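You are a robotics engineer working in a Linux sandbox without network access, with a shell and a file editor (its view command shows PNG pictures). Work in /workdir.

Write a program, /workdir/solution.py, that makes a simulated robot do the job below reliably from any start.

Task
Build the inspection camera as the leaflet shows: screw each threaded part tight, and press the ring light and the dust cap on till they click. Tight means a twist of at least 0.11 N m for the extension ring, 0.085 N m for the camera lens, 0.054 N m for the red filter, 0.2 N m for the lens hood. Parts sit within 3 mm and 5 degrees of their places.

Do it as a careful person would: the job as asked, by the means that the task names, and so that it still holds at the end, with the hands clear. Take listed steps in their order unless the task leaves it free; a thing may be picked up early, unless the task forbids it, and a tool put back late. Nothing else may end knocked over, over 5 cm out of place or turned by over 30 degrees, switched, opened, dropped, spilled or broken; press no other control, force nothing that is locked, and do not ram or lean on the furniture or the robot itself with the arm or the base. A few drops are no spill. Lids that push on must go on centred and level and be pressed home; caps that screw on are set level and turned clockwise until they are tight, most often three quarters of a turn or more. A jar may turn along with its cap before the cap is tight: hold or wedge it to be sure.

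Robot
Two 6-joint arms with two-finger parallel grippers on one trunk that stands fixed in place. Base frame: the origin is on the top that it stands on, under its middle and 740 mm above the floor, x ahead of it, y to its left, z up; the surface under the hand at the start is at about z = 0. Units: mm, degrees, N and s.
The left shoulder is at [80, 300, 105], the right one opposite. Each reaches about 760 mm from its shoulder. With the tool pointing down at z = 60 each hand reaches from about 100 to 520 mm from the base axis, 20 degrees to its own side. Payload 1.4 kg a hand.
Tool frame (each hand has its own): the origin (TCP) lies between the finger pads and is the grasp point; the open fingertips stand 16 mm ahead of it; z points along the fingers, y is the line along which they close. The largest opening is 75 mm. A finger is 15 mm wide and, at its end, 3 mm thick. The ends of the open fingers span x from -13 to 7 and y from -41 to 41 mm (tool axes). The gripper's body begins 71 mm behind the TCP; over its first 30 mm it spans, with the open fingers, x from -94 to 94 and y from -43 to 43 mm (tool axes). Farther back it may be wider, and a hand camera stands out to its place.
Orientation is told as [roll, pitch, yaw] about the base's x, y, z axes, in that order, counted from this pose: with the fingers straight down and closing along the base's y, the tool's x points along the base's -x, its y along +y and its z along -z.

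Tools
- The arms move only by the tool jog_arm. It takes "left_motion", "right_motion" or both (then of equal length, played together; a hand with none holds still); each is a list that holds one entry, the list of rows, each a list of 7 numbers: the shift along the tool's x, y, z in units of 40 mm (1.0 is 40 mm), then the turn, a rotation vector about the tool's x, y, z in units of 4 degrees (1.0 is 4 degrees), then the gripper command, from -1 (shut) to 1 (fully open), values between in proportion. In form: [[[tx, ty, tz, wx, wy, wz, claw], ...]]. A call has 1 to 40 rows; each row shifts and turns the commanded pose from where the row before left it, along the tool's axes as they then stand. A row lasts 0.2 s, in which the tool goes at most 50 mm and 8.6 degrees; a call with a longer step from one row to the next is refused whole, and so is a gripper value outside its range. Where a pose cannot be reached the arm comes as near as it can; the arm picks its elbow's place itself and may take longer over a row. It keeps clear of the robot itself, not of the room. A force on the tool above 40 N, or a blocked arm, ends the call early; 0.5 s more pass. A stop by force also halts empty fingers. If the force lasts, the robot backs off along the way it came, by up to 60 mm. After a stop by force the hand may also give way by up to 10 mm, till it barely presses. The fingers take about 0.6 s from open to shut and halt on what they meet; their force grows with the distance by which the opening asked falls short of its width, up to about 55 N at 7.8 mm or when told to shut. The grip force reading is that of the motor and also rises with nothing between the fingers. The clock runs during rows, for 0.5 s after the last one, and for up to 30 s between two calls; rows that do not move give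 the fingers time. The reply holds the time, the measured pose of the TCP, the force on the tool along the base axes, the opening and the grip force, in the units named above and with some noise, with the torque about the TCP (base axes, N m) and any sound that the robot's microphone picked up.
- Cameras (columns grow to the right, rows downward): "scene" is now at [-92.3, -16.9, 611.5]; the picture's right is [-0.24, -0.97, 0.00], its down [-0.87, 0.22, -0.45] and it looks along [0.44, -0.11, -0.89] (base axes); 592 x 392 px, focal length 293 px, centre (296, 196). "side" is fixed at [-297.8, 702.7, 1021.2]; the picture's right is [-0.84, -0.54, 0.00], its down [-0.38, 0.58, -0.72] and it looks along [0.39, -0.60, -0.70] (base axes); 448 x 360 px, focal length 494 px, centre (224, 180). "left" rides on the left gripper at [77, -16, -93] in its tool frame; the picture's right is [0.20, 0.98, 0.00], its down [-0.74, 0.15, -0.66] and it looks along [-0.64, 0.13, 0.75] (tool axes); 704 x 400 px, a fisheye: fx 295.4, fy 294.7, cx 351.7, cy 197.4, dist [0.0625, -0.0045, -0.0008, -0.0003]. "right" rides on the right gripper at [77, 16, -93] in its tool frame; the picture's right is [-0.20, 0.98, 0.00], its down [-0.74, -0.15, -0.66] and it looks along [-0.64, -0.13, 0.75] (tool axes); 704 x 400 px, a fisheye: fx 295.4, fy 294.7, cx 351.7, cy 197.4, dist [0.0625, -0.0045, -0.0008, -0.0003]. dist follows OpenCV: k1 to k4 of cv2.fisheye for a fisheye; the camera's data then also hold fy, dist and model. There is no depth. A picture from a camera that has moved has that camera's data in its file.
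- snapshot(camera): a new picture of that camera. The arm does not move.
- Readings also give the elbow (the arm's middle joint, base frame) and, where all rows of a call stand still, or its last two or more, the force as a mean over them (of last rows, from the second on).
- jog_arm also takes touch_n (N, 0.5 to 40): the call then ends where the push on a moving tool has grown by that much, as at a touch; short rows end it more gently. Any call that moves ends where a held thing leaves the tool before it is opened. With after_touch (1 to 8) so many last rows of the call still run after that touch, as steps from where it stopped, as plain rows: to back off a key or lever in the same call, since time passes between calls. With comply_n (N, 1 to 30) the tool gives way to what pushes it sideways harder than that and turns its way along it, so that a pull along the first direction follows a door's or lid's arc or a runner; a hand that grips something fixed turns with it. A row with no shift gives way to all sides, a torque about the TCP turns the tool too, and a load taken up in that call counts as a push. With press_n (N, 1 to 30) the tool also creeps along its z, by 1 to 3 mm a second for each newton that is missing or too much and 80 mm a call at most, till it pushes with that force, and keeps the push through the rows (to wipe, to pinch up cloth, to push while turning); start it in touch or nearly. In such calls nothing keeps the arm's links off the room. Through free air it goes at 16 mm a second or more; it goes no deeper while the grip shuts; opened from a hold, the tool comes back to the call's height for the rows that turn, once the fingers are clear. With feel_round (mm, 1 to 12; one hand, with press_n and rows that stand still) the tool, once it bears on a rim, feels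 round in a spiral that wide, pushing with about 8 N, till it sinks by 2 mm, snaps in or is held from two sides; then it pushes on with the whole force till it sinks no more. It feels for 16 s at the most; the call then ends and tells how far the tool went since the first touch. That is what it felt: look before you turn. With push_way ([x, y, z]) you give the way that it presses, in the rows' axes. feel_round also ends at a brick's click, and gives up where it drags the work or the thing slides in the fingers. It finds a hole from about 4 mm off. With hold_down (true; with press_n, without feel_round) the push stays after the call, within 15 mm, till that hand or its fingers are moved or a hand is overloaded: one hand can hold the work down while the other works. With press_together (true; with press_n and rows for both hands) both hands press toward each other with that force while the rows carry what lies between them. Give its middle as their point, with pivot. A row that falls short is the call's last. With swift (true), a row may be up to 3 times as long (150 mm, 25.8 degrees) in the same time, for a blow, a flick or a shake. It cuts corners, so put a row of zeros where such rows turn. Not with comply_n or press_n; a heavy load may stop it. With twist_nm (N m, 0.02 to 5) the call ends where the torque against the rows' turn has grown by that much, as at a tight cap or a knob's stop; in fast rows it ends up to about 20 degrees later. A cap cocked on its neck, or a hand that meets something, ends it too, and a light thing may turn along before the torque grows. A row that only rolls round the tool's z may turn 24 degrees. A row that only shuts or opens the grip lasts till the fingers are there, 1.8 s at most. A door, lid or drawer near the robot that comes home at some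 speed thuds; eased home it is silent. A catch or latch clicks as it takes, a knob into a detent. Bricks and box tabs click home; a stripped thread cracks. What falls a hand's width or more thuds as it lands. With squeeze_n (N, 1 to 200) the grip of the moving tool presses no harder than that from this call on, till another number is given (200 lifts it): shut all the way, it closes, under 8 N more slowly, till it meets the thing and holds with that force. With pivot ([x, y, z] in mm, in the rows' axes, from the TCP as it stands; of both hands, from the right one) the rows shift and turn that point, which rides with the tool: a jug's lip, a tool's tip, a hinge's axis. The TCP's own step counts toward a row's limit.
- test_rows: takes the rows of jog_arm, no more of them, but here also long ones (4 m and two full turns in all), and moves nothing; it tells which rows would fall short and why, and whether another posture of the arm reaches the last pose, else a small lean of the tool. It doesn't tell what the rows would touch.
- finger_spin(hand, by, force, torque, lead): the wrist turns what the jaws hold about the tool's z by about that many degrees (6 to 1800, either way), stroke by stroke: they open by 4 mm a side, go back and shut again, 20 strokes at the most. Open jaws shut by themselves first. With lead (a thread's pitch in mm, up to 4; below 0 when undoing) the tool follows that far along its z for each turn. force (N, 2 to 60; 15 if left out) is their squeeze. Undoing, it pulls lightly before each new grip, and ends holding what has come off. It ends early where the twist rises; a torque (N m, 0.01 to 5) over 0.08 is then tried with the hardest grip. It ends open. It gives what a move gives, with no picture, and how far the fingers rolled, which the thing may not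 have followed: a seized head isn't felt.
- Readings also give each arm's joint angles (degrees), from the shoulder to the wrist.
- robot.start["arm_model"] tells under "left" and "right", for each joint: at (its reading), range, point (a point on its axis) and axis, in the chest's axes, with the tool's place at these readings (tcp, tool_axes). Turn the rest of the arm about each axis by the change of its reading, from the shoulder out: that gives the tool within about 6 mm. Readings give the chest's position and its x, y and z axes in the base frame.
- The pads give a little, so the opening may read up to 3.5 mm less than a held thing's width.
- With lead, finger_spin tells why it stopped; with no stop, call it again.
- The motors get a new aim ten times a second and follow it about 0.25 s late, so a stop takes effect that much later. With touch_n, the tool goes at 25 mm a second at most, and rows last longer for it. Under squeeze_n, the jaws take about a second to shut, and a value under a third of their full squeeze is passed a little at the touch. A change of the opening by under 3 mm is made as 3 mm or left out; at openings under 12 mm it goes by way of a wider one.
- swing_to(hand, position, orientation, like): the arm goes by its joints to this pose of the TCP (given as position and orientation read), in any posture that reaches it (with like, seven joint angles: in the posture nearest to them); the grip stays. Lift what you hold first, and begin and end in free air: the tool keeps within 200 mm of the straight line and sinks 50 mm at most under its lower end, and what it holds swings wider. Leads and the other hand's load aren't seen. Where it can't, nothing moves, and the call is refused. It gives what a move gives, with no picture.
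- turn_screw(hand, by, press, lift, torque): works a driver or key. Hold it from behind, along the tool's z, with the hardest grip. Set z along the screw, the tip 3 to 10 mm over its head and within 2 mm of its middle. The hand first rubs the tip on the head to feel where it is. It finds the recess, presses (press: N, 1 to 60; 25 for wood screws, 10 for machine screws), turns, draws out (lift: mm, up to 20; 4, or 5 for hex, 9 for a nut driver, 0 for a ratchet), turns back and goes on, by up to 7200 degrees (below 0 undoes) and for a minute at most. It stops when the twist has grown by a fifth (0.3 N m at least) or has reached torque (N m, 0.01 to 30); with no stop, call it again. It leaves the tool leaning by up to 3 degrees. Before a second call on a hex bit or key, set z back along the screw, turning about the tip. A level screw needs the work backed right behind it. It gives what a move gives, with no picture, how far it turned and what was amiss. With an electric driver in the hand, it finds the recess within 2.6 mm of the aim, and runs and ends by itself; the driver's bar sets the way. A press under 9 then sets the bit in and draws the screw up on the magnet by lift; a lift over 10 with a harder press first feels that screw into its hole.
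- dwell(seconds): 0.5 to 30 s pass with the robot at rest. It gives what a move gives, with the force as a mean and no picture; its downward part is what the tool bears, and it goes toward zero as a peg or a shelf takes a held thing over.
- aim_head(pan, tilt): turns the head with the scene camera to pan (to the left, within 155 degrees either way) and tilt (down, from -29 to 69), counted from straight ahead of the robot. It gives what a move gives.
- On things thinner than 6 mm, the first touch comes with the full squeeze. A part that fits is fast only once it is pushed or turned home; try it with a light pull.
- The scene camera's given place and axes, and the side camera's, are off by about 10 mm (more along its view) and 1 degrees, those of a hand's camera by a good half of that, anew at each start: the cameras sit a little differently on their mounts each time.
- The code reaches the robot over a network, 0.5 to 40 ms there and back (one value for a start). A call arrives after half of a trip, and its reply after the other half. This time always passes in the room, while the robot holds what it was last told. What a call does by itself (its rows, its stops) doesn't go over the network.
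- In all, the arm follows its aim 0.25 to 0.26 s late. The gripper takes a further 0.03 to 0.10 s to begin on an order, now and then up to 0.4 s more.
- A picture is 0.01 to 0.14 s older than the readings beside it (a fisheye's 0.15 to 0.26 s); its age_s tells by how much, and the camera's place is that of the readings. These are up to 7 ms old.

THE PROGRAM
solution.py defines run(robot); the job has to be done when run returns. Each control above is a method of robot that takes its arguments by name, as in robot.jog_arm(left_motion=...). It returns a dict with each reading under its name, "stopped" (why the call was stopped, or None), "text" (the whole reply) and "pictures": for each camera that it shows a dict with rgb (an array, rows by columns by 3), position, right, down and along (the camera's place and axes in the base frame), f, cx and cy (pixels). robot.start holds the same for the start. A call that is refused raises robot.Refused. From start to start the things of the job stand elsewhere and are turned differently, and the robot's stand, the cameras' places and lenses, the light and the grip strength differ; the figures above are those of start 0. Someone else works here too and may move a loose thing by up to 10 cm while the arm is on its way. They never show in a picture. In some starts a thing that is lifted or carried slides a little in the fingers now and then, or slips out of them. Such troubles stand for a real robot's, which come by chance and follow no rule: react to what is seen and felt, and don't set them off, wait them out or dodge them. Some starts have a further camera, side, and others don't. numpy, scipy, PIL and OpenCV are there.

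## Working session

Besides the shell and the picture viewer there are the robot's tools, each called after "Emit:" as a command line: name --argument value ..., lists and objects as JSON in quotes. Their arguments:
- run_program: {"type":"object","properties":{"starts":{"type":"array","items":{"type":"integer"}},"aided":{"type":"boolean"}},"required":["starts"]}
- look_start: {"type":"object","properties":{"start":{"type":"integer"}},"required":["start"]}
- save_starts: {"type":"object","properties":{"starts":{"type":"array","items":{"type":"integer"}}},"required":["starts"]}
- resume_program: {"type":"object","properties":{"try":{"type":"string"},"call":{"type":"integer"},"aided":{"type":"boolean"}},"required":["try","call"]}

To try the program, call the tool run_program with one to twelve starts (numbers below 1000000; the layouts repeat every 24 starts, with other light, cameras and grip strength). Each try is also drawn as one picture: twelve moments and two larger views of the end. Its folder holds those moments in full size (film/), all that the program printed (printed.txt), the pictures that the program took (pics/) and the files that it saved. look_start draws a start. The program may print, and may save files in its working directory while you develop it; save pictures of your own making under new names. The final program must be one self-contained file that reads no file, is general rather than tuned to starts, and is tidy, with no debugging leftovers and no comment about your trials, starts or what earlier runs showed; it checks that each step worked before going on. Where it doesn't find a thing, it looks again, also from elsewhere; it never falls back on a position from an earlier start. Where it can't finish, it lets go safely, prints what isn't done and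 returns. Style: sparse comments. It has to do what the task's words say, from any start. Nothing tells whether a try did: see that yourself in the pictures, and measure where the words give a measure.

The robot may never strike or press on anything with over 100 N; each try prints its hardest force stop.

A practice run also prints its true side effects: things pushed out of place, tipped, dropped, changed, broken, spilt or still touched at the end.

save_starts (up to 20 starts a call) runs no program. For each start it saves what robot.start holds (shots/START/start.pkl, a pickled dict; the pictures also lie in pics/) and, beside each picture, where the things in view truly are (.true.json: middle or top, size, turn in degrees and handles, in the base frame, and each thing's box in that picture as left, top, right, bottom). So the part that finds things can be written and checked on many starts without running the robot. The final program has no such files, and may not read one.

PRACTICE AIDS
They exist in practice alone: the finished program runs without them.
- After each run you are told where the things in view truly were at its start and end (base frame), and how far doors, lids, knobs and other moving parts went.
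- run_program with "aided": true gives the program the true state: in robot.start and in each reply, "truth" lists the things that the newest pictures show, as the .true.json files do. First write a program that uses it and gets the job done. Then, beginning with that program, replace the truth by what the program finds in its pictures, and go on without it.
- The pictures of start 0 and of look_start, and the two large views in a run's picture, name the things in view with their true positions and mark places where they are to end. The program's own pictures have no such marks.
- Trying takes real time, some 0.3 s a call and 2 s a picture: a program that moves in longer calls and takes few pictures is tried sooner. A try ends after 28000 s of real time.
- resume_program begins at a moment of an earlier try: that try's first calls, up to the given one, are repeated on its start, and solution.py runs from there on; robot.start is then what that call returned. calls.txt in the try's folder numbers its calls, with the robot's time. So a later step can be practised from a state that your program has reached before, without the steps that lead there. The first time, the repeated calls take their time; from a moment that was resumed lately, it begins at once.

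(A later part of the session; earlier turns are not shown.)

```bash
cd /workdir && sed -n 860,1340p solution.py
```

```text
            stuck = (stuck + 1) * ((self.q - q) * way < 0.3 * change * way)

    def relax(self):
        self.follow([self.tool()], rest=1)

    def grip(self, width, squeeze=200.0):
        self.width = float(min(width, WIDEST))
        self.send([self.aim] * 2, squeeze_n=float(squeeze))


# ---------------------------------------------------------------- seeing

SCENE = 'scene'
ON_TABLE = np.array([1, 1, 0, 0, 0, 1.0])
SIDEWAYS = np.array([1, 1, 0, 0, 0, 0.0])
JOSTLE = np.array([2, 2, 0, 0, 0, 5.0])


class Bench:
    """What is known of the arms and the parts, kept up to date from pictures."""

    def __init__(self, robot):
        self.robot, self.belief = robot, Belief()
        self.arms = [Arm(robot, self.belief, hand) for hand in SIDE]
        self.stack, self.placed, self.misses, self.leaflet = {BODY: 0.0}, [], [], None
        self.surveyed = []  # arms whose errors have been measured
        self.upset = set()  # parts that may not stand upright
        self.belief.reset(SCENE, [8, 8, 12, 1, 1, 1])

    def base_of(self, part):
        return BODY if part in self.stack else part

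    def pose_of(self, part):
        return self.belief.pose(self.base_of(part)) @ pose(self.stack.get(part, 0) * UP)

    def place_of(self, part):
        return self.pose_of(part)[:3, 3]

    def posts(self, part):
        """Upright cylinders (x, y, radius, top) that enclose a part and what is built on it."""
        T = self.pose_of(part)
        if part.whole is not part or part in self.upset:
            return [(*T[:2, 3], part.reach + 8, 66 if part.whole is BODY else part.height + 5)]
        if part is BODY:
            return [(*T[:2, 3], part.reach, 41), (*T[:2, 3], 19, part.height)] + [
                post for upper in self.stack if upper is not BODY for post in self.posts(upper)]
        return [(*T[:2, 3], outer, T[2, 3] + top) for _, outer, _, top in part.tubes]

    def top(self, part=BODY):
        if part is BODY:
            return max(height + upper.height for upper, height in self.stack.items())
        return self.posts(part)[-1][3]

    def parking(self, arm):
        return arm.pointing([230, 430 * SIDE[arm.hand], 140], 0)

    def note_loss(self, part):
        if part in self.placed:
            self.placed.remove(part)
            self.misses.append((part.whole, self.belief.pose(part)[:3, 3]))
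        if part is not BODY:
            self.stack.pop(part, None)
        if part.whole is not part or sum(other is part for other, _ in self.misses) > 1:
            self.suspect(part)

    def suspect(self, part):
        if part is not BODY or len(self.stack) == 1:
            self.upset.add(part.whole)

    def note_shape(self, part, shape, T, spread):
        self.placed[self.placed.index(part)] = shape
        self.belief.reset(shape, spread, T)

    def note_pick(self, arm, part):
        def in_hand():
            T = inverse(arm.tool()) @ self.belief.pose(part)
            return pose(T[:3, 3] * [1, 0, 1], ry(np.degrees(np.arctan2(-T[0, 2], -T[2, 2]))) @ DOWN)

        kept = np.array([1, 0, 1, 0, 1, 0])
        self.belief.derive(part, in_hand, arm.keys + [part], kept, 0.25 + 0.25 * kept)
        arm.holding = part
        self.suspect(part)

    def note_tip(self, arm, tipped):
        part, arm.holding = arm.holding, tipped
        holds = [self.belief.pose(part) @ pose(axes=rz(yaw)) @ part.lie @ inverse(tipped.lie) for yaw in (0, 180)]
        self.note_shape(part, tipped, min(holds, key=lambda T: T[2, 2]), np.ones(6))

    def note_put(self, arm, part):
        def on_table():
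            return levelled(arm.tool() @ self.belief.pose(part))

        spread = [1.5, 1.5, 0.1, 0.05, 0.05, 2 * bool(part.period)]
        self.belief.derive(part, on_table, arm.keys + [part], ON_TABLE, spread)

    def find_fingers(self, arm):
        """Learns where the hand's camera sits from the outline of the fingers."""
        def expected():
            return inverse(self.belief.pose(arm.mount))

        def model(_):
            return finger_outline(arm.opening)

        for width in (34, WIDEST):
            arm.grip(width)
            picture, doubt = arm.snapshot(), np.diag(np.square([5, 5, 5, 0.6, 0.6, 0.6]))
            fit = max((Fit(picture, model, search(picture, model, pose(nearer * UP) @ expected(), doubt), doubt)
                       for nearer in (-18, -9, 0, 9, 18)), key=lambda fit: fit.support)
            self.belief.observe(expected, [arm.mount], fit.pose, fit.information, 100)

    def seen_from(self, arm, part):
        """The pose of part in the arm's camera as a function of the belief, and what it depends on."""
        if part is arm.holding:
            return lambda: inverse(self.belief.pose(arm.mount)) @ self.belief.pose(part), [arm.mount, part]
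        return lambda: inverse(arm.camera()) @ self.belief.pose(part), arm.keys + [part]

    def sight(self, arm, picture, part, reach=0.0, ignoring=None):
        """Seeks part within reach of where it is believed to be: True if it is there, None if that is unclear."""
        expected, keys = self.seen_from(arm, part)
        guess = expected()
        others = [(other.whole, self.seen_from(arm, other)[0]() @ other.lie)
                  for other in self.placed if other is not part]
        others += [(upper, T @ pose(height * UP)) for other, T in others if other is BODY
                   for upper, height in self.stack.items() if height]
        others = [(other, T) for other, T in others if length(T[:3, 3]) < length(guess[:3, 3]) + 30
                  and unit(T[:3, 3]) @ unit(guess[:3, 3]) > 0.75]

        def model(T):
            return stack_outline(self.stack if part is BODY else {part: 0}, T, others, ignoring)

        known = self.belief.doubt(expected, keys)
        doubt = known + np.diag(np.square((1 + reach / 3) * SIDEWAYS))
        leeway = doubt + np.diag(np.square([0.5, 0.5, 0.5, 0.3, 0.3, 3]))
        fit = Fit(picture, model, guess, leeway, (4, 3, 2, 2))
        if fit.support < 0.88 and fit.count > 15:
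            start = search(picture, model, guess, doubt, range(-42, 43, 6) if part.period else [0])
            fit = max(fit, Fit(picture, model, start, leeway, (4, 4, 3, 2, 2)), key=lambda fit: fit.support)
        shift = gap(guess, fit.pose)
        tracked = length(shift[:2]) < 4 and known[:2, :2].max() < 16
        needed = 0.45 if part.whole is not part else 0.52 if tracked else 0.66 if part is BODY else 0.76
        seen = fit.count > 30 and fit.support > needed
        taken = False
        if seen:
            information = fit.information / (1 + 8 * max(0.0, 0.85 - fit.support)) ** 2
            self.belief.loosen(part, shift * [0, 0, 0, 0, 0, bool(part.period)])
            taken = self.belief.observe(expected, keys, fit.unbiased, information, 20)
            if not taken:
                self.belief.loosen(part, length(shift[:2]) * SIDEWAYS)
                taken = self.belief.observe(expected, keys, fit.unbiased, information / 10, 30)
        if taken or seen and tracked:
            return True
        return False if fit.count > 90 and fit.support < 0.33 else None

    def watch_load(self, arm, picture):
        """Follows the held part, which may have slid in the fingers."""
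        part = arm.holding
        expected, keys = self.seen_from(arm, part)
        doubt = np.diag(np.square([1.5, 0.3, 2, 0.3, 2, 1]))

        def model(T):
            return stack_outline(self.stack if part is BODY else {part: 0}, T)

        fit = Fit(picture, model, expected(), doubt / 2, (4, 3, 2))
        if fit.support < 0.65:
            starts = [search(picture, model, expected() @ pose(-slide * UP), doubt)
                      for slide in np.arange(0, part.height - part.grip, 4)]
            slid = max((Fit(picture, model, start, doubt) for start in starts), key=lambda fit: fit.support)
            fit = slid if slid.support > max(0.7, fit.support + 0.22) else fit
        if fit.support > 0.6:
            shift = gap(expected(), fit.pose) * [1, 0, 1, 0, 1, 0]
            self.belief.loosen(part, shift * (length(shift * [1, 0, 1, 0, 0.5, 0]) > 1.5))
            self.belief.observe(expected, keys, fit.pose, fit.information / 2, 60)

    def view(self, arm):
        picture = arm.snapshot()
        mask_fingers(picture, self.belief.pose(arm.mount), arm.opening)
        return picture

    def look(self, arm, target, reach=6.0, ignoring=None):
        """Checks every part in the hand's view, and above all the target."""
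        picture = self.view(arm)
        if arm.holding and tilt(self.belief.pose(arm.holding)) < 35:
            self.watch_load(arm, picture)
        for part in [part for part in self.placed if part not in (target, arm.holding, *self.upset)]:
            centre = self.seen_from(arm, part)[0]()[:3, 3]
            if length(centre) < 290 and picture.shows(picture.project(centre)):
                if self.sight(arm, picture, part) is False and not self.sight(arm, picture, part, 25):
                    self.note_loss(part)
        doubtful = dict.fromkeys([ignoring, None] + list(self.stack)[1:][-1:] * (target is BODY))
        if target is not arm.holding and not any(self.sight(arm, picture, target, r, part)
                                                 for r in (reach, 25) for part in doubtful):
            raise Lost(target)
        return picture

    def measure(self, arm, part):
        """How far part is from its seat on the camera, as a nudge; None if it is not on the camera."""
        picture = self.look(arm, BODY, ignoring=part)
        base, doubt = self.seen_from(arm, BODY)[0](), np.diag(np.square([3, 3, 2, 3, 3, 1]))
        below = {other: height for other, height in self.stack.items() if other is not part}
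        seat, rim = base @ pose(part.seat * UP), max(height + other.height for other, height in below.items())

        def model(T):
            return stack_outline({part: 0}, T, [(other, base @ pose(height * UP)) for other, height in below.items()])

        fits = [Fit(picture, model, seat, doubt / 4, (3, 2, 2))]
        for rise in np.arange(0, rim - part.seat + 4, 4) if fits[0].support < 0.85 else ():
            fits.append(Fit(picture, model, search(picture, model, seat @ pose(rise * UP), doubt), doubt))
        fit = max(fits, key=lambda fit: fit.support + 0.08 * (fit is fits[0]))
        return gap(seat, fit.pose) if fit.support > 0.65 and colour_share(picture, part, fit.pose) > 0.4 else None

    def judge(self, part, views):
        """Finds which way up a part lies, from some (picture, camera pose)."""
        def match(shape, yaw):
            model, fits = partial(stack_outline, {shape: 0}), []
            T = pose(self.place_of(part), rz(yaw))
            for (picture, camera), reach in zip(views, (10, 3, 3)):
                start = search(picture, model, inverse(camera) @ T, np.diag(np.square(reach * SIDEWAYS)))
                fits.append(Fit(picture, model, start, np.diag(np.square([2, 2, 1, 0.5, 0.5, 8])), (4, 3, 2, 2)))
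                T = levelled(camera @ fits[-1].pose)
            support = np.mean([fit.support for fit in fits])
            score = (support - 0.3) * np.sqrt(np.mean([fit.count for fit in fits])) * (1 if shape.pitch else 1.12)
            return score, support, shape, T

        shapes = [Fallen(part, 0), ON_SIDE[part]] + [ON_HEAD.get(part)] * (part in ON_HEAD)
        matches = [match(shape, yaw) for shape in shapes for yaw in range(0, shape.period or 1, 18)]
        _, support, shape, T = max(matches, key=lambda match: match[0])
        if support < 0.45:
            raise Lost(part)
        self.note_shape(part, shape if shape.pitch else part, T, [3, 3, 0.1, 0.05, 0.05, 3 * bool(shape.period)])
        self.upset.remove(part)

    def scan(self, picture, camera, keys, wanted, leniency=1.0):
        """Searches the whole picture for the wanted parts; camera gives its pose from the belief."""
        colours, eye = colour_maps(picture), camera()
        x, y = np.moveaxis(apply(inverse(self.leaflet), TABLE)[..., :2], -1, 0)
        allowed = np.float32(((x < 0) | (np.abs(y) > 250)) & (TABLE[..., 0] > -70) & (np.abs(TABLE[..., 1] + 30) < 500))
        sheet = [(x, y, 0) for x in (-4, 160) for y in np.linspace(-225, 225, 9)]
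        paint_out(colours, picture, eye, apply(self.leaflet, sheet), 0.55)
        paint_out(colours, picture, eye, drum(0 * UP, 50, 55))
        for arm in self.arms:
            paint_out(colours, picture, eye, arm.foot + [(x, y, 0) for x in (-38, 38) for y in (-102, 102)])
            if SCENE in keys:
                paint_out(colours, picture, eye, apply(arm.tool(), hand_points(WIDEST) * 1.2 + 15 * UP))
        for part in sorted(RINGS, key=lambda part: (part in wanted, part in self.upset)):
            if part in wanted:
                misses = sum(length(TABLE - place) < 35 for other, place in self.misses if other is part)
                weights = leniency * allowed * 0.65 ** misses
                place = spot(colours, picture, eye, RINGS[part], weights)
                if place is None and part in self.upset:
                    blob = (0.25, part.radius, 2.1 * part.radius, (0, part.radius, 'any'))
                    place = spot(colours, picture, eye, blob, weights)
                if place is None:
                    continue
                self.belief.reset(part, [100, 100, 0.1, 0.05, 0.05, 25 * (part is BODY)], pose(place))
                ray, information = unit(place - eye[:3, 3]), np.zeros((6, 6))
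                information[:3, :3] = (np.eye(3) - np.outer(ray, ray)) / 2.5 ** 2
                self.belief.observe(lambda: inverse(camera()) @ self.belief.pose(part), keys + [part],
                                    inverse(eye) @ pose(place), information)
                self.placed.append(part)
            if part in self.placed and all(part is not arm.holding for arm in self.arms):
                for x, y, radius, top in self.posts(part):
                    paint_out(colours, picture, eye, drum([x, y, 0], radius + 3, top))


# ---------------------------------------------------------------- keeping clear

def hand_points(opening):
    points = [(x, y, z) for x in np.linspace(-94, 94, 9) for y in (-43, 0, 43) for z in (-68, -105)]
    points += [(x, y, z) for x in (-80, -10) for y in (-35, 35) for z in (-140, -180)]
    for z, back, thickness in ((FINGERTIP, -4, 3), (3, -16, 5), (-11, -31, 8), (-26, -49, 14), (-41, -66, 20),
                               (-60, -88, 30)):
        for share in np.linspace(0, 1, 2 + int(-back / 16)):
            points += [(7 + share * (back - 7), side * (opening / 2 + (1 - share) * thickness), z) for side in (-1, 1)]
        points += [(7, side * opening / 2, z) for side in (-1, 1)]
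    return np.array(points)


def load_points(part, held, slide=0.0):
    corners = apply(held, part.corners)
    return np.vstack([hand_points(part.width), corners, corners + slide * UP])


def off_posts(points, posts):
    """Distance from the nearest of some upright cylinders (x, y, radius, top)."""
    return np.maximum(length(points[:, None, :2] - posts[:, :2]) - posts[:, 2], points[:, 2:] - posts[:, 3]).min()


def off_pole(points):
    return np.hypot(points[:, 0] + 0.22 * (points[:, 2] - 50), points[:, 1]).min() - 26


def off_sheet(points):
    return np.maximum(0.45 * points[:, 2] - 0.89 * points[:, 0] - 4, np.abs(points[:, 1]) - 225).min()


def without_repeats(way):
    return tuple(tuple(next(same)) for _, same in groupby(way, lambda stop: tuple(stop.round())))


def crossings(start, end):
    """Ways between two (radius, bearing, z, roll, lean) that rise, cross by at most one stop, and sink."""
    lowest, ways = max(start[2], end[2]), [[start, end]]
    for z in [lowest] + [z for z in (95, 120, 145, 170) if z > lowest + 8]:
        stops = [np.array([radius, bearing, z, roll, 0]) for radius in (190, 250, 310) for roll in (start[3], end[3])
                 for bearing in np.linspace(start[1], end[1], 3)]
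        for rise, sink in ((z, z), (z, end[2]), (start[2], z), (start[2], end[2])):
            for nearest in (0, 180):
                first, last = (np.r_[max(stop[0], nearest), stop[1], level, stop[3:]]
                               for stop, level in ((start, rise), (end, sink)))
                ways += [[start, first, last, end]] + [[start, first, stop, last, end] for stop in stops]
    ways = dict.fromkeys(map(without_repeats, ways))
    return sorted(ways, key=lambda way: length(np.diff(way, axis=0) * [1, 5, 1, 1, 1]).sum())


class Space:
    """The free room for one hand, given as points in its tool frame."""

    def __init__(self, bench, arm, points, without=()):
        self.arm, self.points = arm, points
        self.leaflet = pose([0 if bench.surveyed else 30, 0, 0]) @ inverse(bench.leaflet)
        self.feet = [other.foot for other in bench.arms]
        posts = [(0, 0, 50, 55), (0, 0, 36, 105)]
        posts += [(*other.foot[:2], 45, 120) if other is arm else (*other.foot[:2], 90, 450) for other in bench.arms]
        for part in bench.placed:
            if part not in without and all(part is not other.holding for other in bench.arms):
                posts += bench.posts(part)
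        if BODY not in bench.placed and len(bench.stack) > 2:
            posts.append((*bench.place_of(BODY)[:2], 130, bench.top()))
        self.posts = np.array(posts, float)
        shoulders = [(x, y, *size) for x, y, _ in self.feet for size in ((80, 126), (49, 400))]
        self.guarded = np.array([(0, 0, 59, 147)] + shoulders)

    def off_things(self, points):
        return min(off_posts(points, self.posts), off_pole(points), off_sheet(apply(self.leaflet, points)))

    def room(self, T):
        """How far the hand at T is from other things, and from where the robot may hold it off itself."""
        q = self.arm.joints(T)
        if joint_room(q) < 2.5 or any(np.abs(q - touched)[:5].max() < 2 for touched in self.arm.touches):
            return np.array([-100, -100])
        reading, joints, axes = linkage(self.arm.hand, q)
        points, read = apply(T, self.points), apply(reading, self.points)
        motor = joints[4:5] + 80 * SIDE[self.arm.hand] * axes[4]
        things = min(self.off_things(points), self.off_things(apply(T @ inverse(reading), motor)) - 42)
        plate = (np.abs(read[:, None] - self.feet) - [52, 117, 80]).max(-1).min()
        table = points[self.points[:, 2] < 0, 2].min() + 6
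        return np.array([min(things, table),
                         min(off_posts(read, self.guarded), off_pole(read), off_pole(motor) - 36, plate)])

    def least(self, poses):
        return np.min([self.room(T) for T in poses], axis=0)

    def polar(self, T):
        offset = T[:3, 3] - self.arm.foot
        roll, lean = self.arm.stance(T)
        return np.array([length(offset[:2]), heading(offset), offset[2], np.clip(roll, -119, 119), lean])

    def pose_at(self, radius, bearing, z, roll, lean):
        return self.arm.raised(self.arm.pointing(self.arm.foot + rz(bearing) @ [radius, 0, z], roll, lean))

    def leg(self, a, b, needed):
        """Poses from a to b round the arm's foot, closer together where there is less room; None if blocked."""
        rows = max(length((b - a)[:3] / [20, 4, 20]), length((b - a)[3:]) / 7, abs((b - a)[1:4:2].sum()) / 7, 0.1)
        poses, done, pace = [], 0.0, 0.4
        while done < rows:
            done = done + pace if done + 1.3 * pace < rows else rows
            poses.append(self.pose_at(*(a + (b - a) * done / rows)))
            room = self.room(poses[-1])
            if (room < needed(poses[-1])).any():
                return None
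            pace = np.clip(room[0] / 22, 0.25, 1)
        return poses

    def routes(self, T, clearance=14):
        """Ways to T, the shortest first, that keep the clearance wherever their ends allow it."""
        start, end, tight = self.polar(self.arm.tool()), self.polar(T), clearance < 14
        ends = [(P, self.room(P) - [1.5, 1 + 2 * tight]) for P in (self.pose_at(*start), T)]

        def needed(P):
            return np.min([(clearance, -8 * tight)] + [np.maximum(room + 0.25 * length((P - at)[:2, 3]), -60)
                                                       for at, room in ends], axis=0)

        leg = cache(lambda a, b: self.leg(np.array(a), np.array(b), needed))
        for way in crossings(start, end):
            legs = list(zip(way, way[1:] or way))
            if ends[1][1][0] > 0 and all(leg(a, b) for a, b in legs):
                yield [step for a, b in legs for step in leg(a, b)][:-1] + [T]


# ---------------------------------------------------------------- handling the parts

STROKE = 108.0
LEAN = 40.0
PAD = 5.0  # from the fingertips back to the middle of a hold
# Places to search from: bearing outward and radius from the arm's foot, and roll.
VIEWS = ((-20, 170, -100), (-70, 200, -60), (-45, 270, 0), (0, 270, 0), (20, 170, 100), (55, 190, 100))


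def crosswise(arm, place, turn=0):
    return pose(place, rz(heading(place - arm.foot) + 100 + turn))


class Hands(Bench):
    """Finds, picks up and sets down parts, with one arm at work at a time."""

    def __init__(self, robot):
        super().__init__(robot)
        self.active, self.offered, self.overview, self.setbacks = None, None, None, 0
        self.hemmed = None  # a part with little room round it

    def jaw_gap(self, part):
        return min(WIDEST, part.width + (10 if part is self.hemmed else 22))

    def choose(self, arm):
        if self.active not in (None, arm):
            self.retire()
        self.active = arm

    def space(self, arm, slide=0.0):
        if arm.holding:
            return Space(self, arm, load_points(arm.holding, self.belief.pose(arm.holding), slide))
        return Space(self, arm, hand_points(max(arm.width, arm.opening)))

    def route(self, arm, T):
        """A way to T; if possible, one that stays clear even if the load slides down."""
        slide = arm.holding.height - arm.holding.grip if arm.holding else 0
        for slide, clearance in dict.fromkeys([(slide, 14), (0, 14), (0, 10), (0, 5)]):
            space = self.space(arm, slide)
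            for way in islice(space.routes(T, clearance), 6):
                if space.least(way)[1] > 50 * self.setbacks or arm.allows(way):
                    return way
        raise Trouble('there is no clear way')

    def travel(self, arm, T):
        self.choose(arm)
        arm.follow(self.route(arm, T))
        if not arm.load():
            arm.reset_aim()

    def retire(self):
        if self.active:
            self.travel(self.active, self.parking(self.active))
        self.active = None

    def missing(self):
        known = [part.whole for part in self.placed] + [self.offered]
        return [part for part in PARTS if self.base_of(part) is part and part not in known]

    def find_leaflet(self):
        self.leaflet = spot_leaflet(self.overview, self.overview.given @ self.belief.pose(SCENE))

    def scan_with_head(self, pan, leniency):
        self.robot.aim_head(pan=pan, tilt=58 if pan else 62)
        picture = Picture(self.robot.snapshot(camera=SCENE)['pictures'][SCENE])
        if not pan:
            self.overview = picture
            self.find_leaflet()
        self.scan(picture, lambda: picture.given @ self.belief.pose(SCENE), [SCENE], self.missing(), leniency)

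    def scan_with_hand(self, arm):
        picture, wanted = self.view(arm), self.missing()
        self.scan(picture, arm.camera, arm.keys, wanted, 5)
        for part in wanted:
            if part in self.placed and part not in self.upset and not self.sight(arm, picture, part, 15):
                self.placed.remove(part)

    def find(self):
        """Looks for the parts whose places are unknown: with the head, then with each hand from several places."""
        tour = [(arm, view) for views in (VIEWS[:1], VIEWS[1:]) for arm in self.arms for view in views]
        for leniency in (1, 2.5):
            self.retire()
            for pan in (0, -35, 35):
                self.scan_with_head(pan, leniency)
                if not self.missing():
                    return
            for arm, (bearing, radius, roll) in tour:
                side = SIDE[arm.hand]
                T = arm.pointing(arm.foot + rz(side * bearing) @ [radius, 0, 135], side * roll)
                if (self.space(arm).room(T) > (14, 0)).all():
                    self.travel(arm, T)
                    self.scan_with_hand(arm)
```

```bash
cd /workdir && sed -n 1340,1848p solution.py
```

```text
                    self.scan_with_hand(arm)
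                    if self.missing() and (bearing, radius, roll) == VIEWS[0]:
                        self.scan_with_head(35 * side, leniency)
                    if not self.missing():
                        return
        raise Trouble('not found: ' + ', '.join(part.name for part in self.missing()))

    def survey(self, arm):
        """Looks at one part from three sides, which shows how the arm's readings are off."""
        space = Space(self, arm, hand_points(WIDEST))

        def views(part):
            return [arm.pointing(self.place_of(part) + max(z, self.top(part) + 35) * UP, roll)
                    for z, roll in ((125, 0), (100, -90), (100, 90))]

        part = min(self.placed, key=lambda part: abs(length(self.place_of(part) - arm.foot) - 270) + self.top(part)
                   - 20 * min(*space.least(views(part)), 20))
        for k in range(3):
            if (space.room(views(part)[k]) > (12, 0)).all():
                self.travel(arm, views(part)[k])
                self.look(arm, part)
        self.surveyed.append(arm)
        self.find_leaflet()

    def gripping(self, arm, part, T, roll, lean=0.0):
        """The tool pose that has the fingers on a part at T, square to its sides if it is not round."""
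        height = max(part.grip, self.top() - 82) if part is BODY else part.grip
        point = apply(T, (height + PAD) * UP)
        if part.period:
            roll += wrap(heading(T[:3, 0]) - heading(point - arm.foot) - roll, min(part.period, 180))
        return arm.pointing(point, roll, lean) @ pose((PAD - FINGERTIP) * UP)

    def best_of(self, arm, part, options, rise):
        """Of some (cost, tool pose), the best that leaves the open hand room from rise above it on, or None."""
        space, ranked = Space(self, arm, hand_points(self.jaw_gap(part)), [part]), []
        needed = -2 if part is self.hemmed else 3
        for cost, T in options:
            way = [pose(z * UP) @ T for z in (rise, rise / 2, 0)]
            if space.room(T)[0] > needed:
                room, own = space.least(way)
                if room > needed + 10 * abs(T[2, 0]) and own > -45:
                    ranked.append((cost - min(room, 16) - min(own, 6) / 3, own, way))
        margin = (5, 7, 3, 8, 1)[self.setbacks % 5]
        for _, own, way in sorted(ranked, key=lambda entry: entry[0])[:6]:
            if own > 5 + 50 * self.setbacks:
                return way[-1]
            self.choose(arm)
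            approach = next(space.routes(way[0]), None) or next(space.routes(way[0], 10), None)
            around = [pose(rz(angle) @ [margin, 0, -2]) @ way[-1] for angle in (0, 90, 180, 270)]
            if approach and arm.allows(approach, way + around):
                return way[-1]
        return None

    def grasp(self, arm, part, T, leans=(0,)):
        """The best stance for picking up a part at T, or None."""
        rolls = {0: np.arange(-STROKE, STROKE + 1, 12), 90: (-135, -45, 45, 135), 360: (-45, 45)}[part.period]
        options = [(abs(roll - STROKE) / 100 + abs(lean) / 5, self.gripping(arm, part, T, roll, lean))
                   for roll in rolls for lean in leans]
        if part.period == 360:
            options = [(cost, tool) for cost, tool in options if tool[:3, 2] @ T[:3, 0] < 0.1]
        best = self.best_of(arm, part, options, max(45, (self.top() if part is BODY else part.height) - part.grip + 10))
        return None if best is None else arm.stance(best @ pose((FINGERTIP - PAD) * UP))

    def reach_for(self, arm, part, stance):
        """Lowers the open hand round the part, looking on the way whether it is still there."""
        def goal(rise):
            return arm.raised(self.gripping(arm, part, self.pose_of(part), *stance), rise)

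        def check(slack):
            self.look(arm, self.base_of(part), slack)
            if length((goal(0) - arm.tool())[:2, 3]) > slack or self.missing():
                raise Trouble('something has been moved')

        arm.width, clear = self.jaw_gap(part), self.top(part) + 7 + FINGERTIP - goal(0)[2, 3]
        self.travel(arm, goal(max(clear + 22, 65)))
        check(20)
        arm.move(goal(clear), 12)
        arm.settle(goal(clear), across=2, along=3)
        check(6)
        arm.move(goal(1), 6)
        check(6)
        arm.settle(goal(0), across=1.0)

    def shut_on(self, arm, part, squeeze=200.0):
        arm.grip(0, squeeze)
        if abs(arm.opening + 1 - part.width) > 3:
            raise Lost(part, 'is not squarely between the fingers')

    def pick(self, arm, part, stance):
        self.reach_for(arm, part, stance)
        self.shut_on(arm, part, 200 if part.weight else 45)
        self.note_pick(arm, part)
        arm.move(arm.raised(arm.tool(), 25), 10)
        self.look(arm, part)

    def carrying(self, arm, place, roll):
        """The tool pose that stands the held part upright with its foot at place."""
        held = self.belief.pose(arm.holding)
        lean = np.clip(np.degrees(np.arctan2(held[0, 2], -held[2, 2])), -LEAN, LEAN)
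        return arm.pointing(place, roll, lean) @ pose(-held[:3, 3])

    def foot(self, arm):
        return apply(arm.tool(), self.belief.pose(arm.holding)[:3, 3])

    def set_down(self, arm, place, roll):
        part = arm.holding

        def above(height):
            T = self.carrying(arm, place, roll)
            return pose((height - apply(T, load_points(part, self.belief.pose(part)))[:, 2].min()) * UP) @ T

        self.travel(arm, arm.raised(above(25)))
        self.look(arm, part)
        arm.move(above(6), 10)
        arm.move(above(-1), 2)
        arm.follow([arm.tool()], push=6)
        level = (arm.tool() @ self.belief.pose(part) @ part.lie)[2, 2] > 0.995
        self.note_put(arm, part)
        self.let_go(arm, part)
        self.hemmed = None
        if level:
            self.look(arm, part)
            self.upset.discard(part)
        else:
            self.note_shape(part, part.whole, self.belief.pose(part), 10 * SIDEWAYS)

    def let_go(self, arm, part):
        arm.holding = None
        arm.relax()
        arm.grip(self.jaw_gap(part))
        arm.move(arm.raised(arm.tool(), self.top(part) + FINGERTIP + 16 - arm.tool()[2, 3]), 8)

    def free_places(self, part, spacing):
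        posts = np.reshape([post for other in self.placed if other is not part for post in self.posts(other)], (-1, 4))
        return [place for place in TABLE[125:247:8, 104:467:8].reshape(-1, 3)
                if (length(place[:2] - posts[:, :2]) > part.reach + posts[:, 2] + spacing).all()]

    def open_places(self, part, near):
        """Places within easy reach, the roomiest and nearest first."""
        return [place for spacing in (50, 35, 20)
                for place in sorted(self.free_places(part, spacing), key=lambda at: length(at - near))
                if 190 < min(length(place - arm.foot) for arm in self.arms) < 380]

    def carry(self, part, places, tipped=None):
        """Takes part to the first of the places where one hand can put it, leaning the hand if it has to.

        To leave it tipped, the hand leans one way to pick it up and the other way to set it down."""
        arms = sorted(self.arms, key=lambda arm: length(self.place_of(part) - arm.foot))
        for leans in ((LEAN,), (-LEAN,)) if tipped else ((0,), (15, -15, 30, -30), (LEAN, -LEAN)):
            stances = [(arm, stance) for arm in arms if (stance := self.grasp(arm, part, self.pose_of(part), leans))]
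            for place in places() if stances else ():
                for arm, (roll, lean) in stances:
                    there = self.grasp(arm, tipped or part, crosswise(arm, place), [-lean if tipped else lean])
                    if there:
                        self.pick(arm, part, (roll, lean))
                        if tipped:
                            self.note_tip(arm, tipped)
                        self.set_down(arm, place, there[0])
                        return True
        return False

    def make_room(self, part):
        """Moves a neighbour out of the hand's way, the camera last of all; failing that, allows a tighter reach."""
        here = self.place_of(part)

        def apart(other):
            return [place for place in self.open_places(other, self.place_of(other)) if length(place - here) > 140]

        others = {other: length(self.place_of(other) - here) for other in self.placed
                  if other is not part and other not in self.upset}
        for other in sorted(others, key=lambda other: (other is BODY, others[other])):
            if others[other] < 120 and self.carry(other, partial(apart, other)):
                return True
        before, self.hemmed = self.hemmed, part
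        return before is not part

    def examine(self, part):
        place, views = self.place_of(part), []
        arms = sorted(self.arms, key=lambda arm: abs(length(place - arm.foot) - 300))
        for shift, arm, roll in product((0, 45, 90), arms, (-70, 0, 70, 105, -105)):
            inward = unit(arm.foot * 0.6 + [250, 0, 0] - place)
            T = arm.raised(arm.pointing(place + shift * inward + (62 + 2 * part.radius) * UP, roll))
            if len(views) < 3 and (self.space(arm).room(T) > (14, 0)).all():
                arm.width = WIDEST
                self.travel(arm, T)
                views.append((self.view(arm), arm.camera()))
        if not views:
            raise Lost(part, 'cannot be looked at')
        self.judge(part, views)

    def stand_up(self, part):
        """Tips a fallen part by a quarter turn, or else turns it to where a hand can do that."""
        places = partial(self.open_places, part, self.place_of(part))

        def roomy():
            return (place for place in places() for arm in self.arms
                    if all(self.grasp(arm, part, crosswise(arm, place, turn), [LEAN]) for turn in (0, 180)))

        tipped = ON_SIDE[part.whole] if part.pitch == 180 else part.whole
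        if not (self.carry(part, places, tipped) or self.carry(part, roomy) or self.make_room(part)):
            raise Lost(part, 'cannot be stood up')


# ---------------------------------------------------------------- the job

THREAD = 1020.0  # degrees that a thread runs freely, at the least
FREE_TWIST = 0.145
EASY_PUSH = 9


class Job(Hands):
    def __init__(self, robot):
        super().__init__(robot)
        self.todo, self.sited, self.turned = list(PARTS[1:]), False, 0.0

    def stroke(self, arm, part, place):
        """The widest span of rolls in which the arm can fit part to a body at place, highest first."""
        space = Space(self, arm, hand_points(self.jaw_gap(part)), [BODY, part])
        above = max(other.seat + other.height for other in PARTS[:PARTS.index(part)])
        low, high = (place + (z + part.grip + FINGERTIP) * UP for z in (part.seat, above + 14))
        spans = [[]]
        for roll in np.arange(STROKE, -STROKE - 1, -18):
            if space.least([arm.pointing(at, roll) for at in (low, low + 4 * UP if spans[-1] else high)]).min() > 0:
                spans[-1].append(roll)
            else:
                spans.append([])
        span = max(spans, key=len)
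        return (span[0], span[-1]) if len(span) > (5 if part.twist else 2) else None

    def site_body(self, must_move):
        """Moves the body to where the hands work well and the fewest parts need handing over."""
        here, loose = self.place_of(BODY), [self.place_of(part) for part in self.placed if part is not BODY]

        def cost(place):
            builders = [arm for arm in self.arms if 185 < length(place - arm.foot) < 352]
            handed = sum(all(length(other - arm.foot) > 440 for arm in builders) for other in loose)
            crowding = sum(max(0, 110 - length(self.place_of(part) - place)) / 40
                           for part in self.placed if part not in (BODY, EXTENSION, LENS))
            return (handed + crowding * (1 + 9 * must_move) + 20 * (not builders) + max(0, 185 - length(place)) / 30
                    + (place is not here) + length(place - here) / 400)

        def suitable():
            for place in sorted(self.free_places(BODY, 12) + [here] * (not must_move), key=cost):
                if any(all(self.stroke(arm, part, place) for part in self.todo) for arm in self.arms):
                    yield place

        moved = next(suitable(), here) is not here and self.carry(
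            BODY, lambda: (place for place in suitable() if length(place - here) > 15))
        self.sited = True
        return moved

    def over(self, arm, roll, height, aside=0.0):
        return self.carrying(arm, self.place_of(BODY) + (self.top() + height) * UP + aside, roll)

    def check_offer(self, arm, reach):
        part, place = arm.holding, self.place_of(BODY)
        self.look(arm, BODY, reach)
        held = self.belief.pose(part)
        if length(self.place_of(BODY) - place) > 25:
            raise Trouble('the camera body has been moved')
        if held[2, 3] > part.grip + FINGERTIP + 6 or tilt(held) > 6:
            raise Trouble(f'the {part.name} has slid in the fingers')

    def present(self, arm, roll):
        """Brings the held part beside the camera and then over it."""
        across = self.over(arm, roll, 0)[:3, 1]
        sides = [arm.raised(self.over(arm, roll, 0, side * across), 20) for side in (-62, 62)]
        sides = [T for T in sides if (self.space(arm).room(T) > (8, 0)).all()]
        if sides:
            self.travel(arm, min(sides, key=lambda T: length(T[:3, 3] - arm.foot)))
            self.check_offer(arm, 15)
        self.travel(arm, arm.raised(self.over(arm, roll, 0), 18))
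        self.check_offer(arm, 6)

    def off_axis(self, arm):
        return (self.foot(arm) - self.place_of(BODY)) * [1, 1, 0]

    def stir(self, arm, height, radius, twist, lead=0.0):
        """Circles the held part under a light push; turning it meanwhile lets it slide into its seat."""
        roll, centre = arm.stance()[0], self.place_of(BODY) + min(height, self.foot(arm)[2]) * UP + lead
        arm.follow([self.carrying(arm, centre + rz(60 * k) @ [share * radius, 0, 0], roll - twist * (k + 1) / 9)
                    for k, share in enumerate([0.5] + [1] * 6 + [0.5, 0])], push=4)

    def insert(self, arm, part, roll):
        """Centres the held part and lowers it into its seat; it is lifted again if it ends up on the rim."""
        top = self.top()
        for radius in (1.2, 2.2, 3.2):
            arm.move(self.over(arm, roll, 8), 6)
            for _ in range(2):
                self.check_offer(arm, 3)
                arm.settle(self.over(arm, roll, 4), self.belief.pose(part)[:3, 3], along=1.8)
            arm.move(self.over(arm, roll, -2), 1.5)
            self.stir(arm, top, radius, 18)
            if top - self.foot(arm)[2] < min(3.5, 0.35 * (top - part.seat)):
                self.stir(arm, top, radius, 18, -0.8 * self.off_axis(arm))
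            height, now = self.foot(arm)[2] - top, arm.stance()[0]
            if part.seat > top - 5:
                arm.turn(self.over(arm, now, height), self.place_of(BODY), now - roll + 72, 6, EASY_PUSH)
                self.belief.loosen(BODY, JOSTLE)
                self.look(arm, BODY)
                if length(self.off_axis(arm)) < 4:
                    break
                arm.turn(arm.tool(), self.foot(arm), -72, 6)
            elif height < -3:
                arm.move(self.over(arm, roll, min(height, part.seat + 3 - top)), 4)
                self.stir(arm, part.seat + 6, 1.5, 30)
                break
        else:
            raise Trouble(f'the {part.name} does not go in')
        arm.holding, self.turned = None, 54.0
        self.placed.remove(part)
        self.upset.discard(part)
        self.stack[part] = part.seat + (4 if part is LIGHT else 1)

    def screw(self, arm, part, first, last):
        """Screws the part on. A thread that stops early may only be binding, so it is tried with fresh grips."""
        T, stops = arm.tool(), 0
        while True:
            before = self.turned
            T = self.turn_till_tight(arm, part, T, first, last)
            stops = 1 if self.turned > before + 30 else stops + 1
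            if self.turned > THREAD or stops == 3:
                break
            T = self.regrip(arm, part, max(last + 60, first - 45 * stops))
        if self.turned < 0.6 * THREAD and self.setbacks < 3:
            arm.turn(T, self.place_of(BODY), arm.stance(T)[0] - first, 4, EASY_PUSH)
            raise Lost(part, 'has jammed on its thread')

    def turn_till_tight(self, arm, part, T, first, last):
        """Turns stroke by stroke until the part twice takes well over the twist asked; the push holds the body."""
        wanted, push, tight = max(0.24, 1.65 * part.twist), EASY_PUSH, 0
        for _ in range(70):
            dragged = length((arm.tool() - T)[:2, 3]) > 10
            if arm.stance(T)[0] - last < 12 or dragged:
                T = self.regrip(arm, part, first)
            angle = min(72 if self.turned < THREAD - 42 else 24, arm.stance(T)[0] - last) if push == EASY_PUSH else 11
            centre = self.place_of(BODY)
            arm.turn(T, centre, angle, 6 if angle > 24 else 2, push)
            T, twist = pose(centre, rz(-angle)) @ pose(-centre) @ T, arm.twist()
            self.turned += angle * (twist < FREE_TWIST)
            self.stack[part] = part.seat + 1
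            tight = tight + 1 if twist > wanted and push > EASY_PUSH else 0
            if tight == 2:
                return T
            if not tight:
                push = min(26, push + 6) if twist >= FREE_TWIST or dragged else EASY_PUSH
            if self.turned > 1.5 * THREAD:
                break
        self.turned = 0.7 * THREAD
        raise Trouble(f'the {part.name} does not get tight')

    def regrip(self, arm, part, roll):
        arm.relax()
        arm.grip(part.width + 16)
        self.belief.loosen(BODY, JOSTLE)
        if length((self.gripping(arm, part, self.pose_of(part), roll) - arm.tool())[:2, 3]) > 5:
            self.look(arm, BODY, 15)
            arm.move(self.gripping(arm, part, self.pose_of(part), arm.stance()[0]), 4)
        now = arm.stance()[0]
        arm.turn(pose(UP) @ self.gripping(arm, part, self.pose_of(part), now), self.place_of(BODY), now - roll, 8)
        arm.reset_aim()
        self.look(arm, BODY, ignoring=None if part.twist else part)
        arm.settle(self.gripping(arm, part, self.pose_of(part), roll), across=0.9)
        self.shut_on(arm, part)
        return arm.tool()

    def press(self, arm):
        """Pushes harder and harder until the part clicks."""
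        T = arm.tool()
        for force in (12, 18, 23, 28, 32, 36):
            if not arm.clicked:
                T[2, 3] = arm.tool()[2, 3] - 1
                arm.follow([T], push=force)

    def fasten(self, arm, part, first, last):
        if part is LIGHT:
            self.regrip(arm, part, arm.stance()[0])
        else:
            self.shut_on(arm, part)
        if part.twist:
            self.screw(arm, part, first, last)
        elif part.clicks:
            self.press(arm)
        else:
            arm.turn(arm.tool(), self.place_of(BODY), min(20, arm.stance()[0] - last), 4, 6)
        self.stack[part] = part.seat
        self.let_go(arm, part)
        self.belief.loosen(BODY, JOSTLE)
        self.confirm(arm, part, felt=part.twist or part.clicks and arm.clicked)

    def confirm(self, arm, part, felt):
        """Looks whether the part sits in its place; one that was felt or heard to go home needs less proof."""
        off, seated = self.measure(arm, part), felt
        if off is not None and not (felt and self.setbacks > 2):
            seated = length(off[:2]) < 2.5 and off[2] < (3 if felt else 2.5 - part.clicks) and length(off[3:5]) < 5
        if not seated:
            raise Lost(part, 'does not sit in its place')
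        self.todo.remove(part)

    def seek_on_camera(self, arm, part, roll):
        """A part that got away may have stayed on the camera."""
        self.travel(arm, arm.raised(arm.pointing(self.place_of(BODY) + (self.top() + 25) * UP, roll), 35))
        off, self.offered = self.measure(arm, part), None
        if off is None:
            return self.upset.add(part)
        self.upset.discard(part)
        if length(off[:2]) < 6 and off[2] < 14:
            self.stack[part], self.offered = part.seat + max(off[2], 0), part
        else:
            self.belief.reset(part, [3, 3, 2, 3, 3, 0], self.pose_of(BODY) @ pose(part.seat * UP) @ nudge(off))
            self.placed.append(part)

    def put_aside(self, arm):
        part, here = arm.holding, arm.tool()[:3, 3] * [1, 1, 0]
        for place in self.open_places(part, here):
            stance = self.grasp(arm, part, pose(place), arm.stance(self.carrying(arm, place, 0))[1:])
            if stance:
                return self.set_down(arm, place, stance[0])
        raise Trouble(f'there is no room for the {part.name}')

    def advance(self, part):
        """One step toward having part on the camera."""
        if self.missing():
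            return self.find()
        for arm in self.arms:
            if arm.holding:
                return self.put_aside(arm)
            if arm not in self.surveyed:
                return self.survey(arm)
        for loose in self.placed:
            if loose in self.upset:
                return self.examine(loose)
            if loose.whole is not loose:
                return self.stand_up(loose)
        if not self.sited:
            return self.site_body(must_move=False)
        body = self.place_of(BODY)
        arms = sorted(self.arms, key=lambda arm: length(self.place_of(part) - arm.foot) + length(body - arm.foot))
        builders = {arm: span for arm in arms if (span := self.stroke(arm, part, body))}
        for arm, (first, last) in builders.items():
            if self.base_of(part) not in self.placed:
                return self.seek_on_camera(arm, part, first)
            if part in self.stack:
                self.reach_for(arm, part, [max(last + 20, first - 90 * (self.setbacks % 2))])
                return self.fasten(arm, part, first, last)
            stance = self.grasp(arm, part, self.pose_of(part))
            if stance:
                self.pick(arm, part, stance)
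                self.offered, self.hemmed, arm.clicked = part, None, False
                self.present(arm, first)
                self.insert(arm, part, first)
                return self.fasten(arm, part, first, last)

        def handy():
            places = [place for place in self.free_places(part, 25) if length(place - body) > 115
                      and any(185 < length(place - arm.foot) < 410 for arm in builders)]
            places.sort(key=lambda place: length(place - self.place_of(part)))
            return (place for place in places if any(self.grasp(arm, part, pose(place)) for arm in builders))

        if builders and (self.carry(part, handy) or self.make_room(part)):
            return
        if builders and length(self.place_of(part) - body) > 150 or not self.site_body(must_move=True):
            raise Lost(part, 'cannot be reached')

    def recover(self, trouble):
        """Takes the load off the hand at work and lifts it."""
        if isinstance(trouble, Lost):
            self.note_loss(trouble.part)
        arm = self.active
        if arm and length((arm.tool() - self.parking(arm))[:3, 3]) > 30:
            if not arm.holding:
                arm.relax()
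                part = self.todo[0] if self.todo else CAP
                arm.grip(max(arm.width, self.jaw_gap(part), arm.opening + 16 * (arm.width == 0)))
            arm.move(arm.raised(arm.tool(), 60), 8)

    def attempt(self, step):
        """Runs a step; if it goes wrong, brings the robot back to where it can go on."""
        for _ in range(3):
            try:
                return step()
            except (Trouble, self.robot.Refused, np.linalg.LinAlgError, cv2.error) as trouble:
                print(f'Setback: {trouble}')
                self.setbacks += 1
                step = partial(self.recover, trouble)

    def wake(self, arm):
        arm.swing(arm.joints(self.parking(arm)))
        self.find_fingers(arm)

    def build(self):
        for arm in self.arms:
            self.attempt(partial(self.wake, arm))
        for part in PARTS[1:]:
            self.setbacks = 0
            for _ in range(45):
                if part in self.todo and self.setbacks < 10:
                    self.attempt(partial(self.advance, part))
            if part in self.todo:
                break
        for arm in self.arms * 2:
            if arm.holding:
                self.attempt(partial(self.put_aside, arm))
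        self.attempt(self.retire)
        print('Not mounted: ' + ', '.join(part.name for part in self.todo) if self.todo else 'The camera is built.')


def run(robot):
    Job(robot).build()
```

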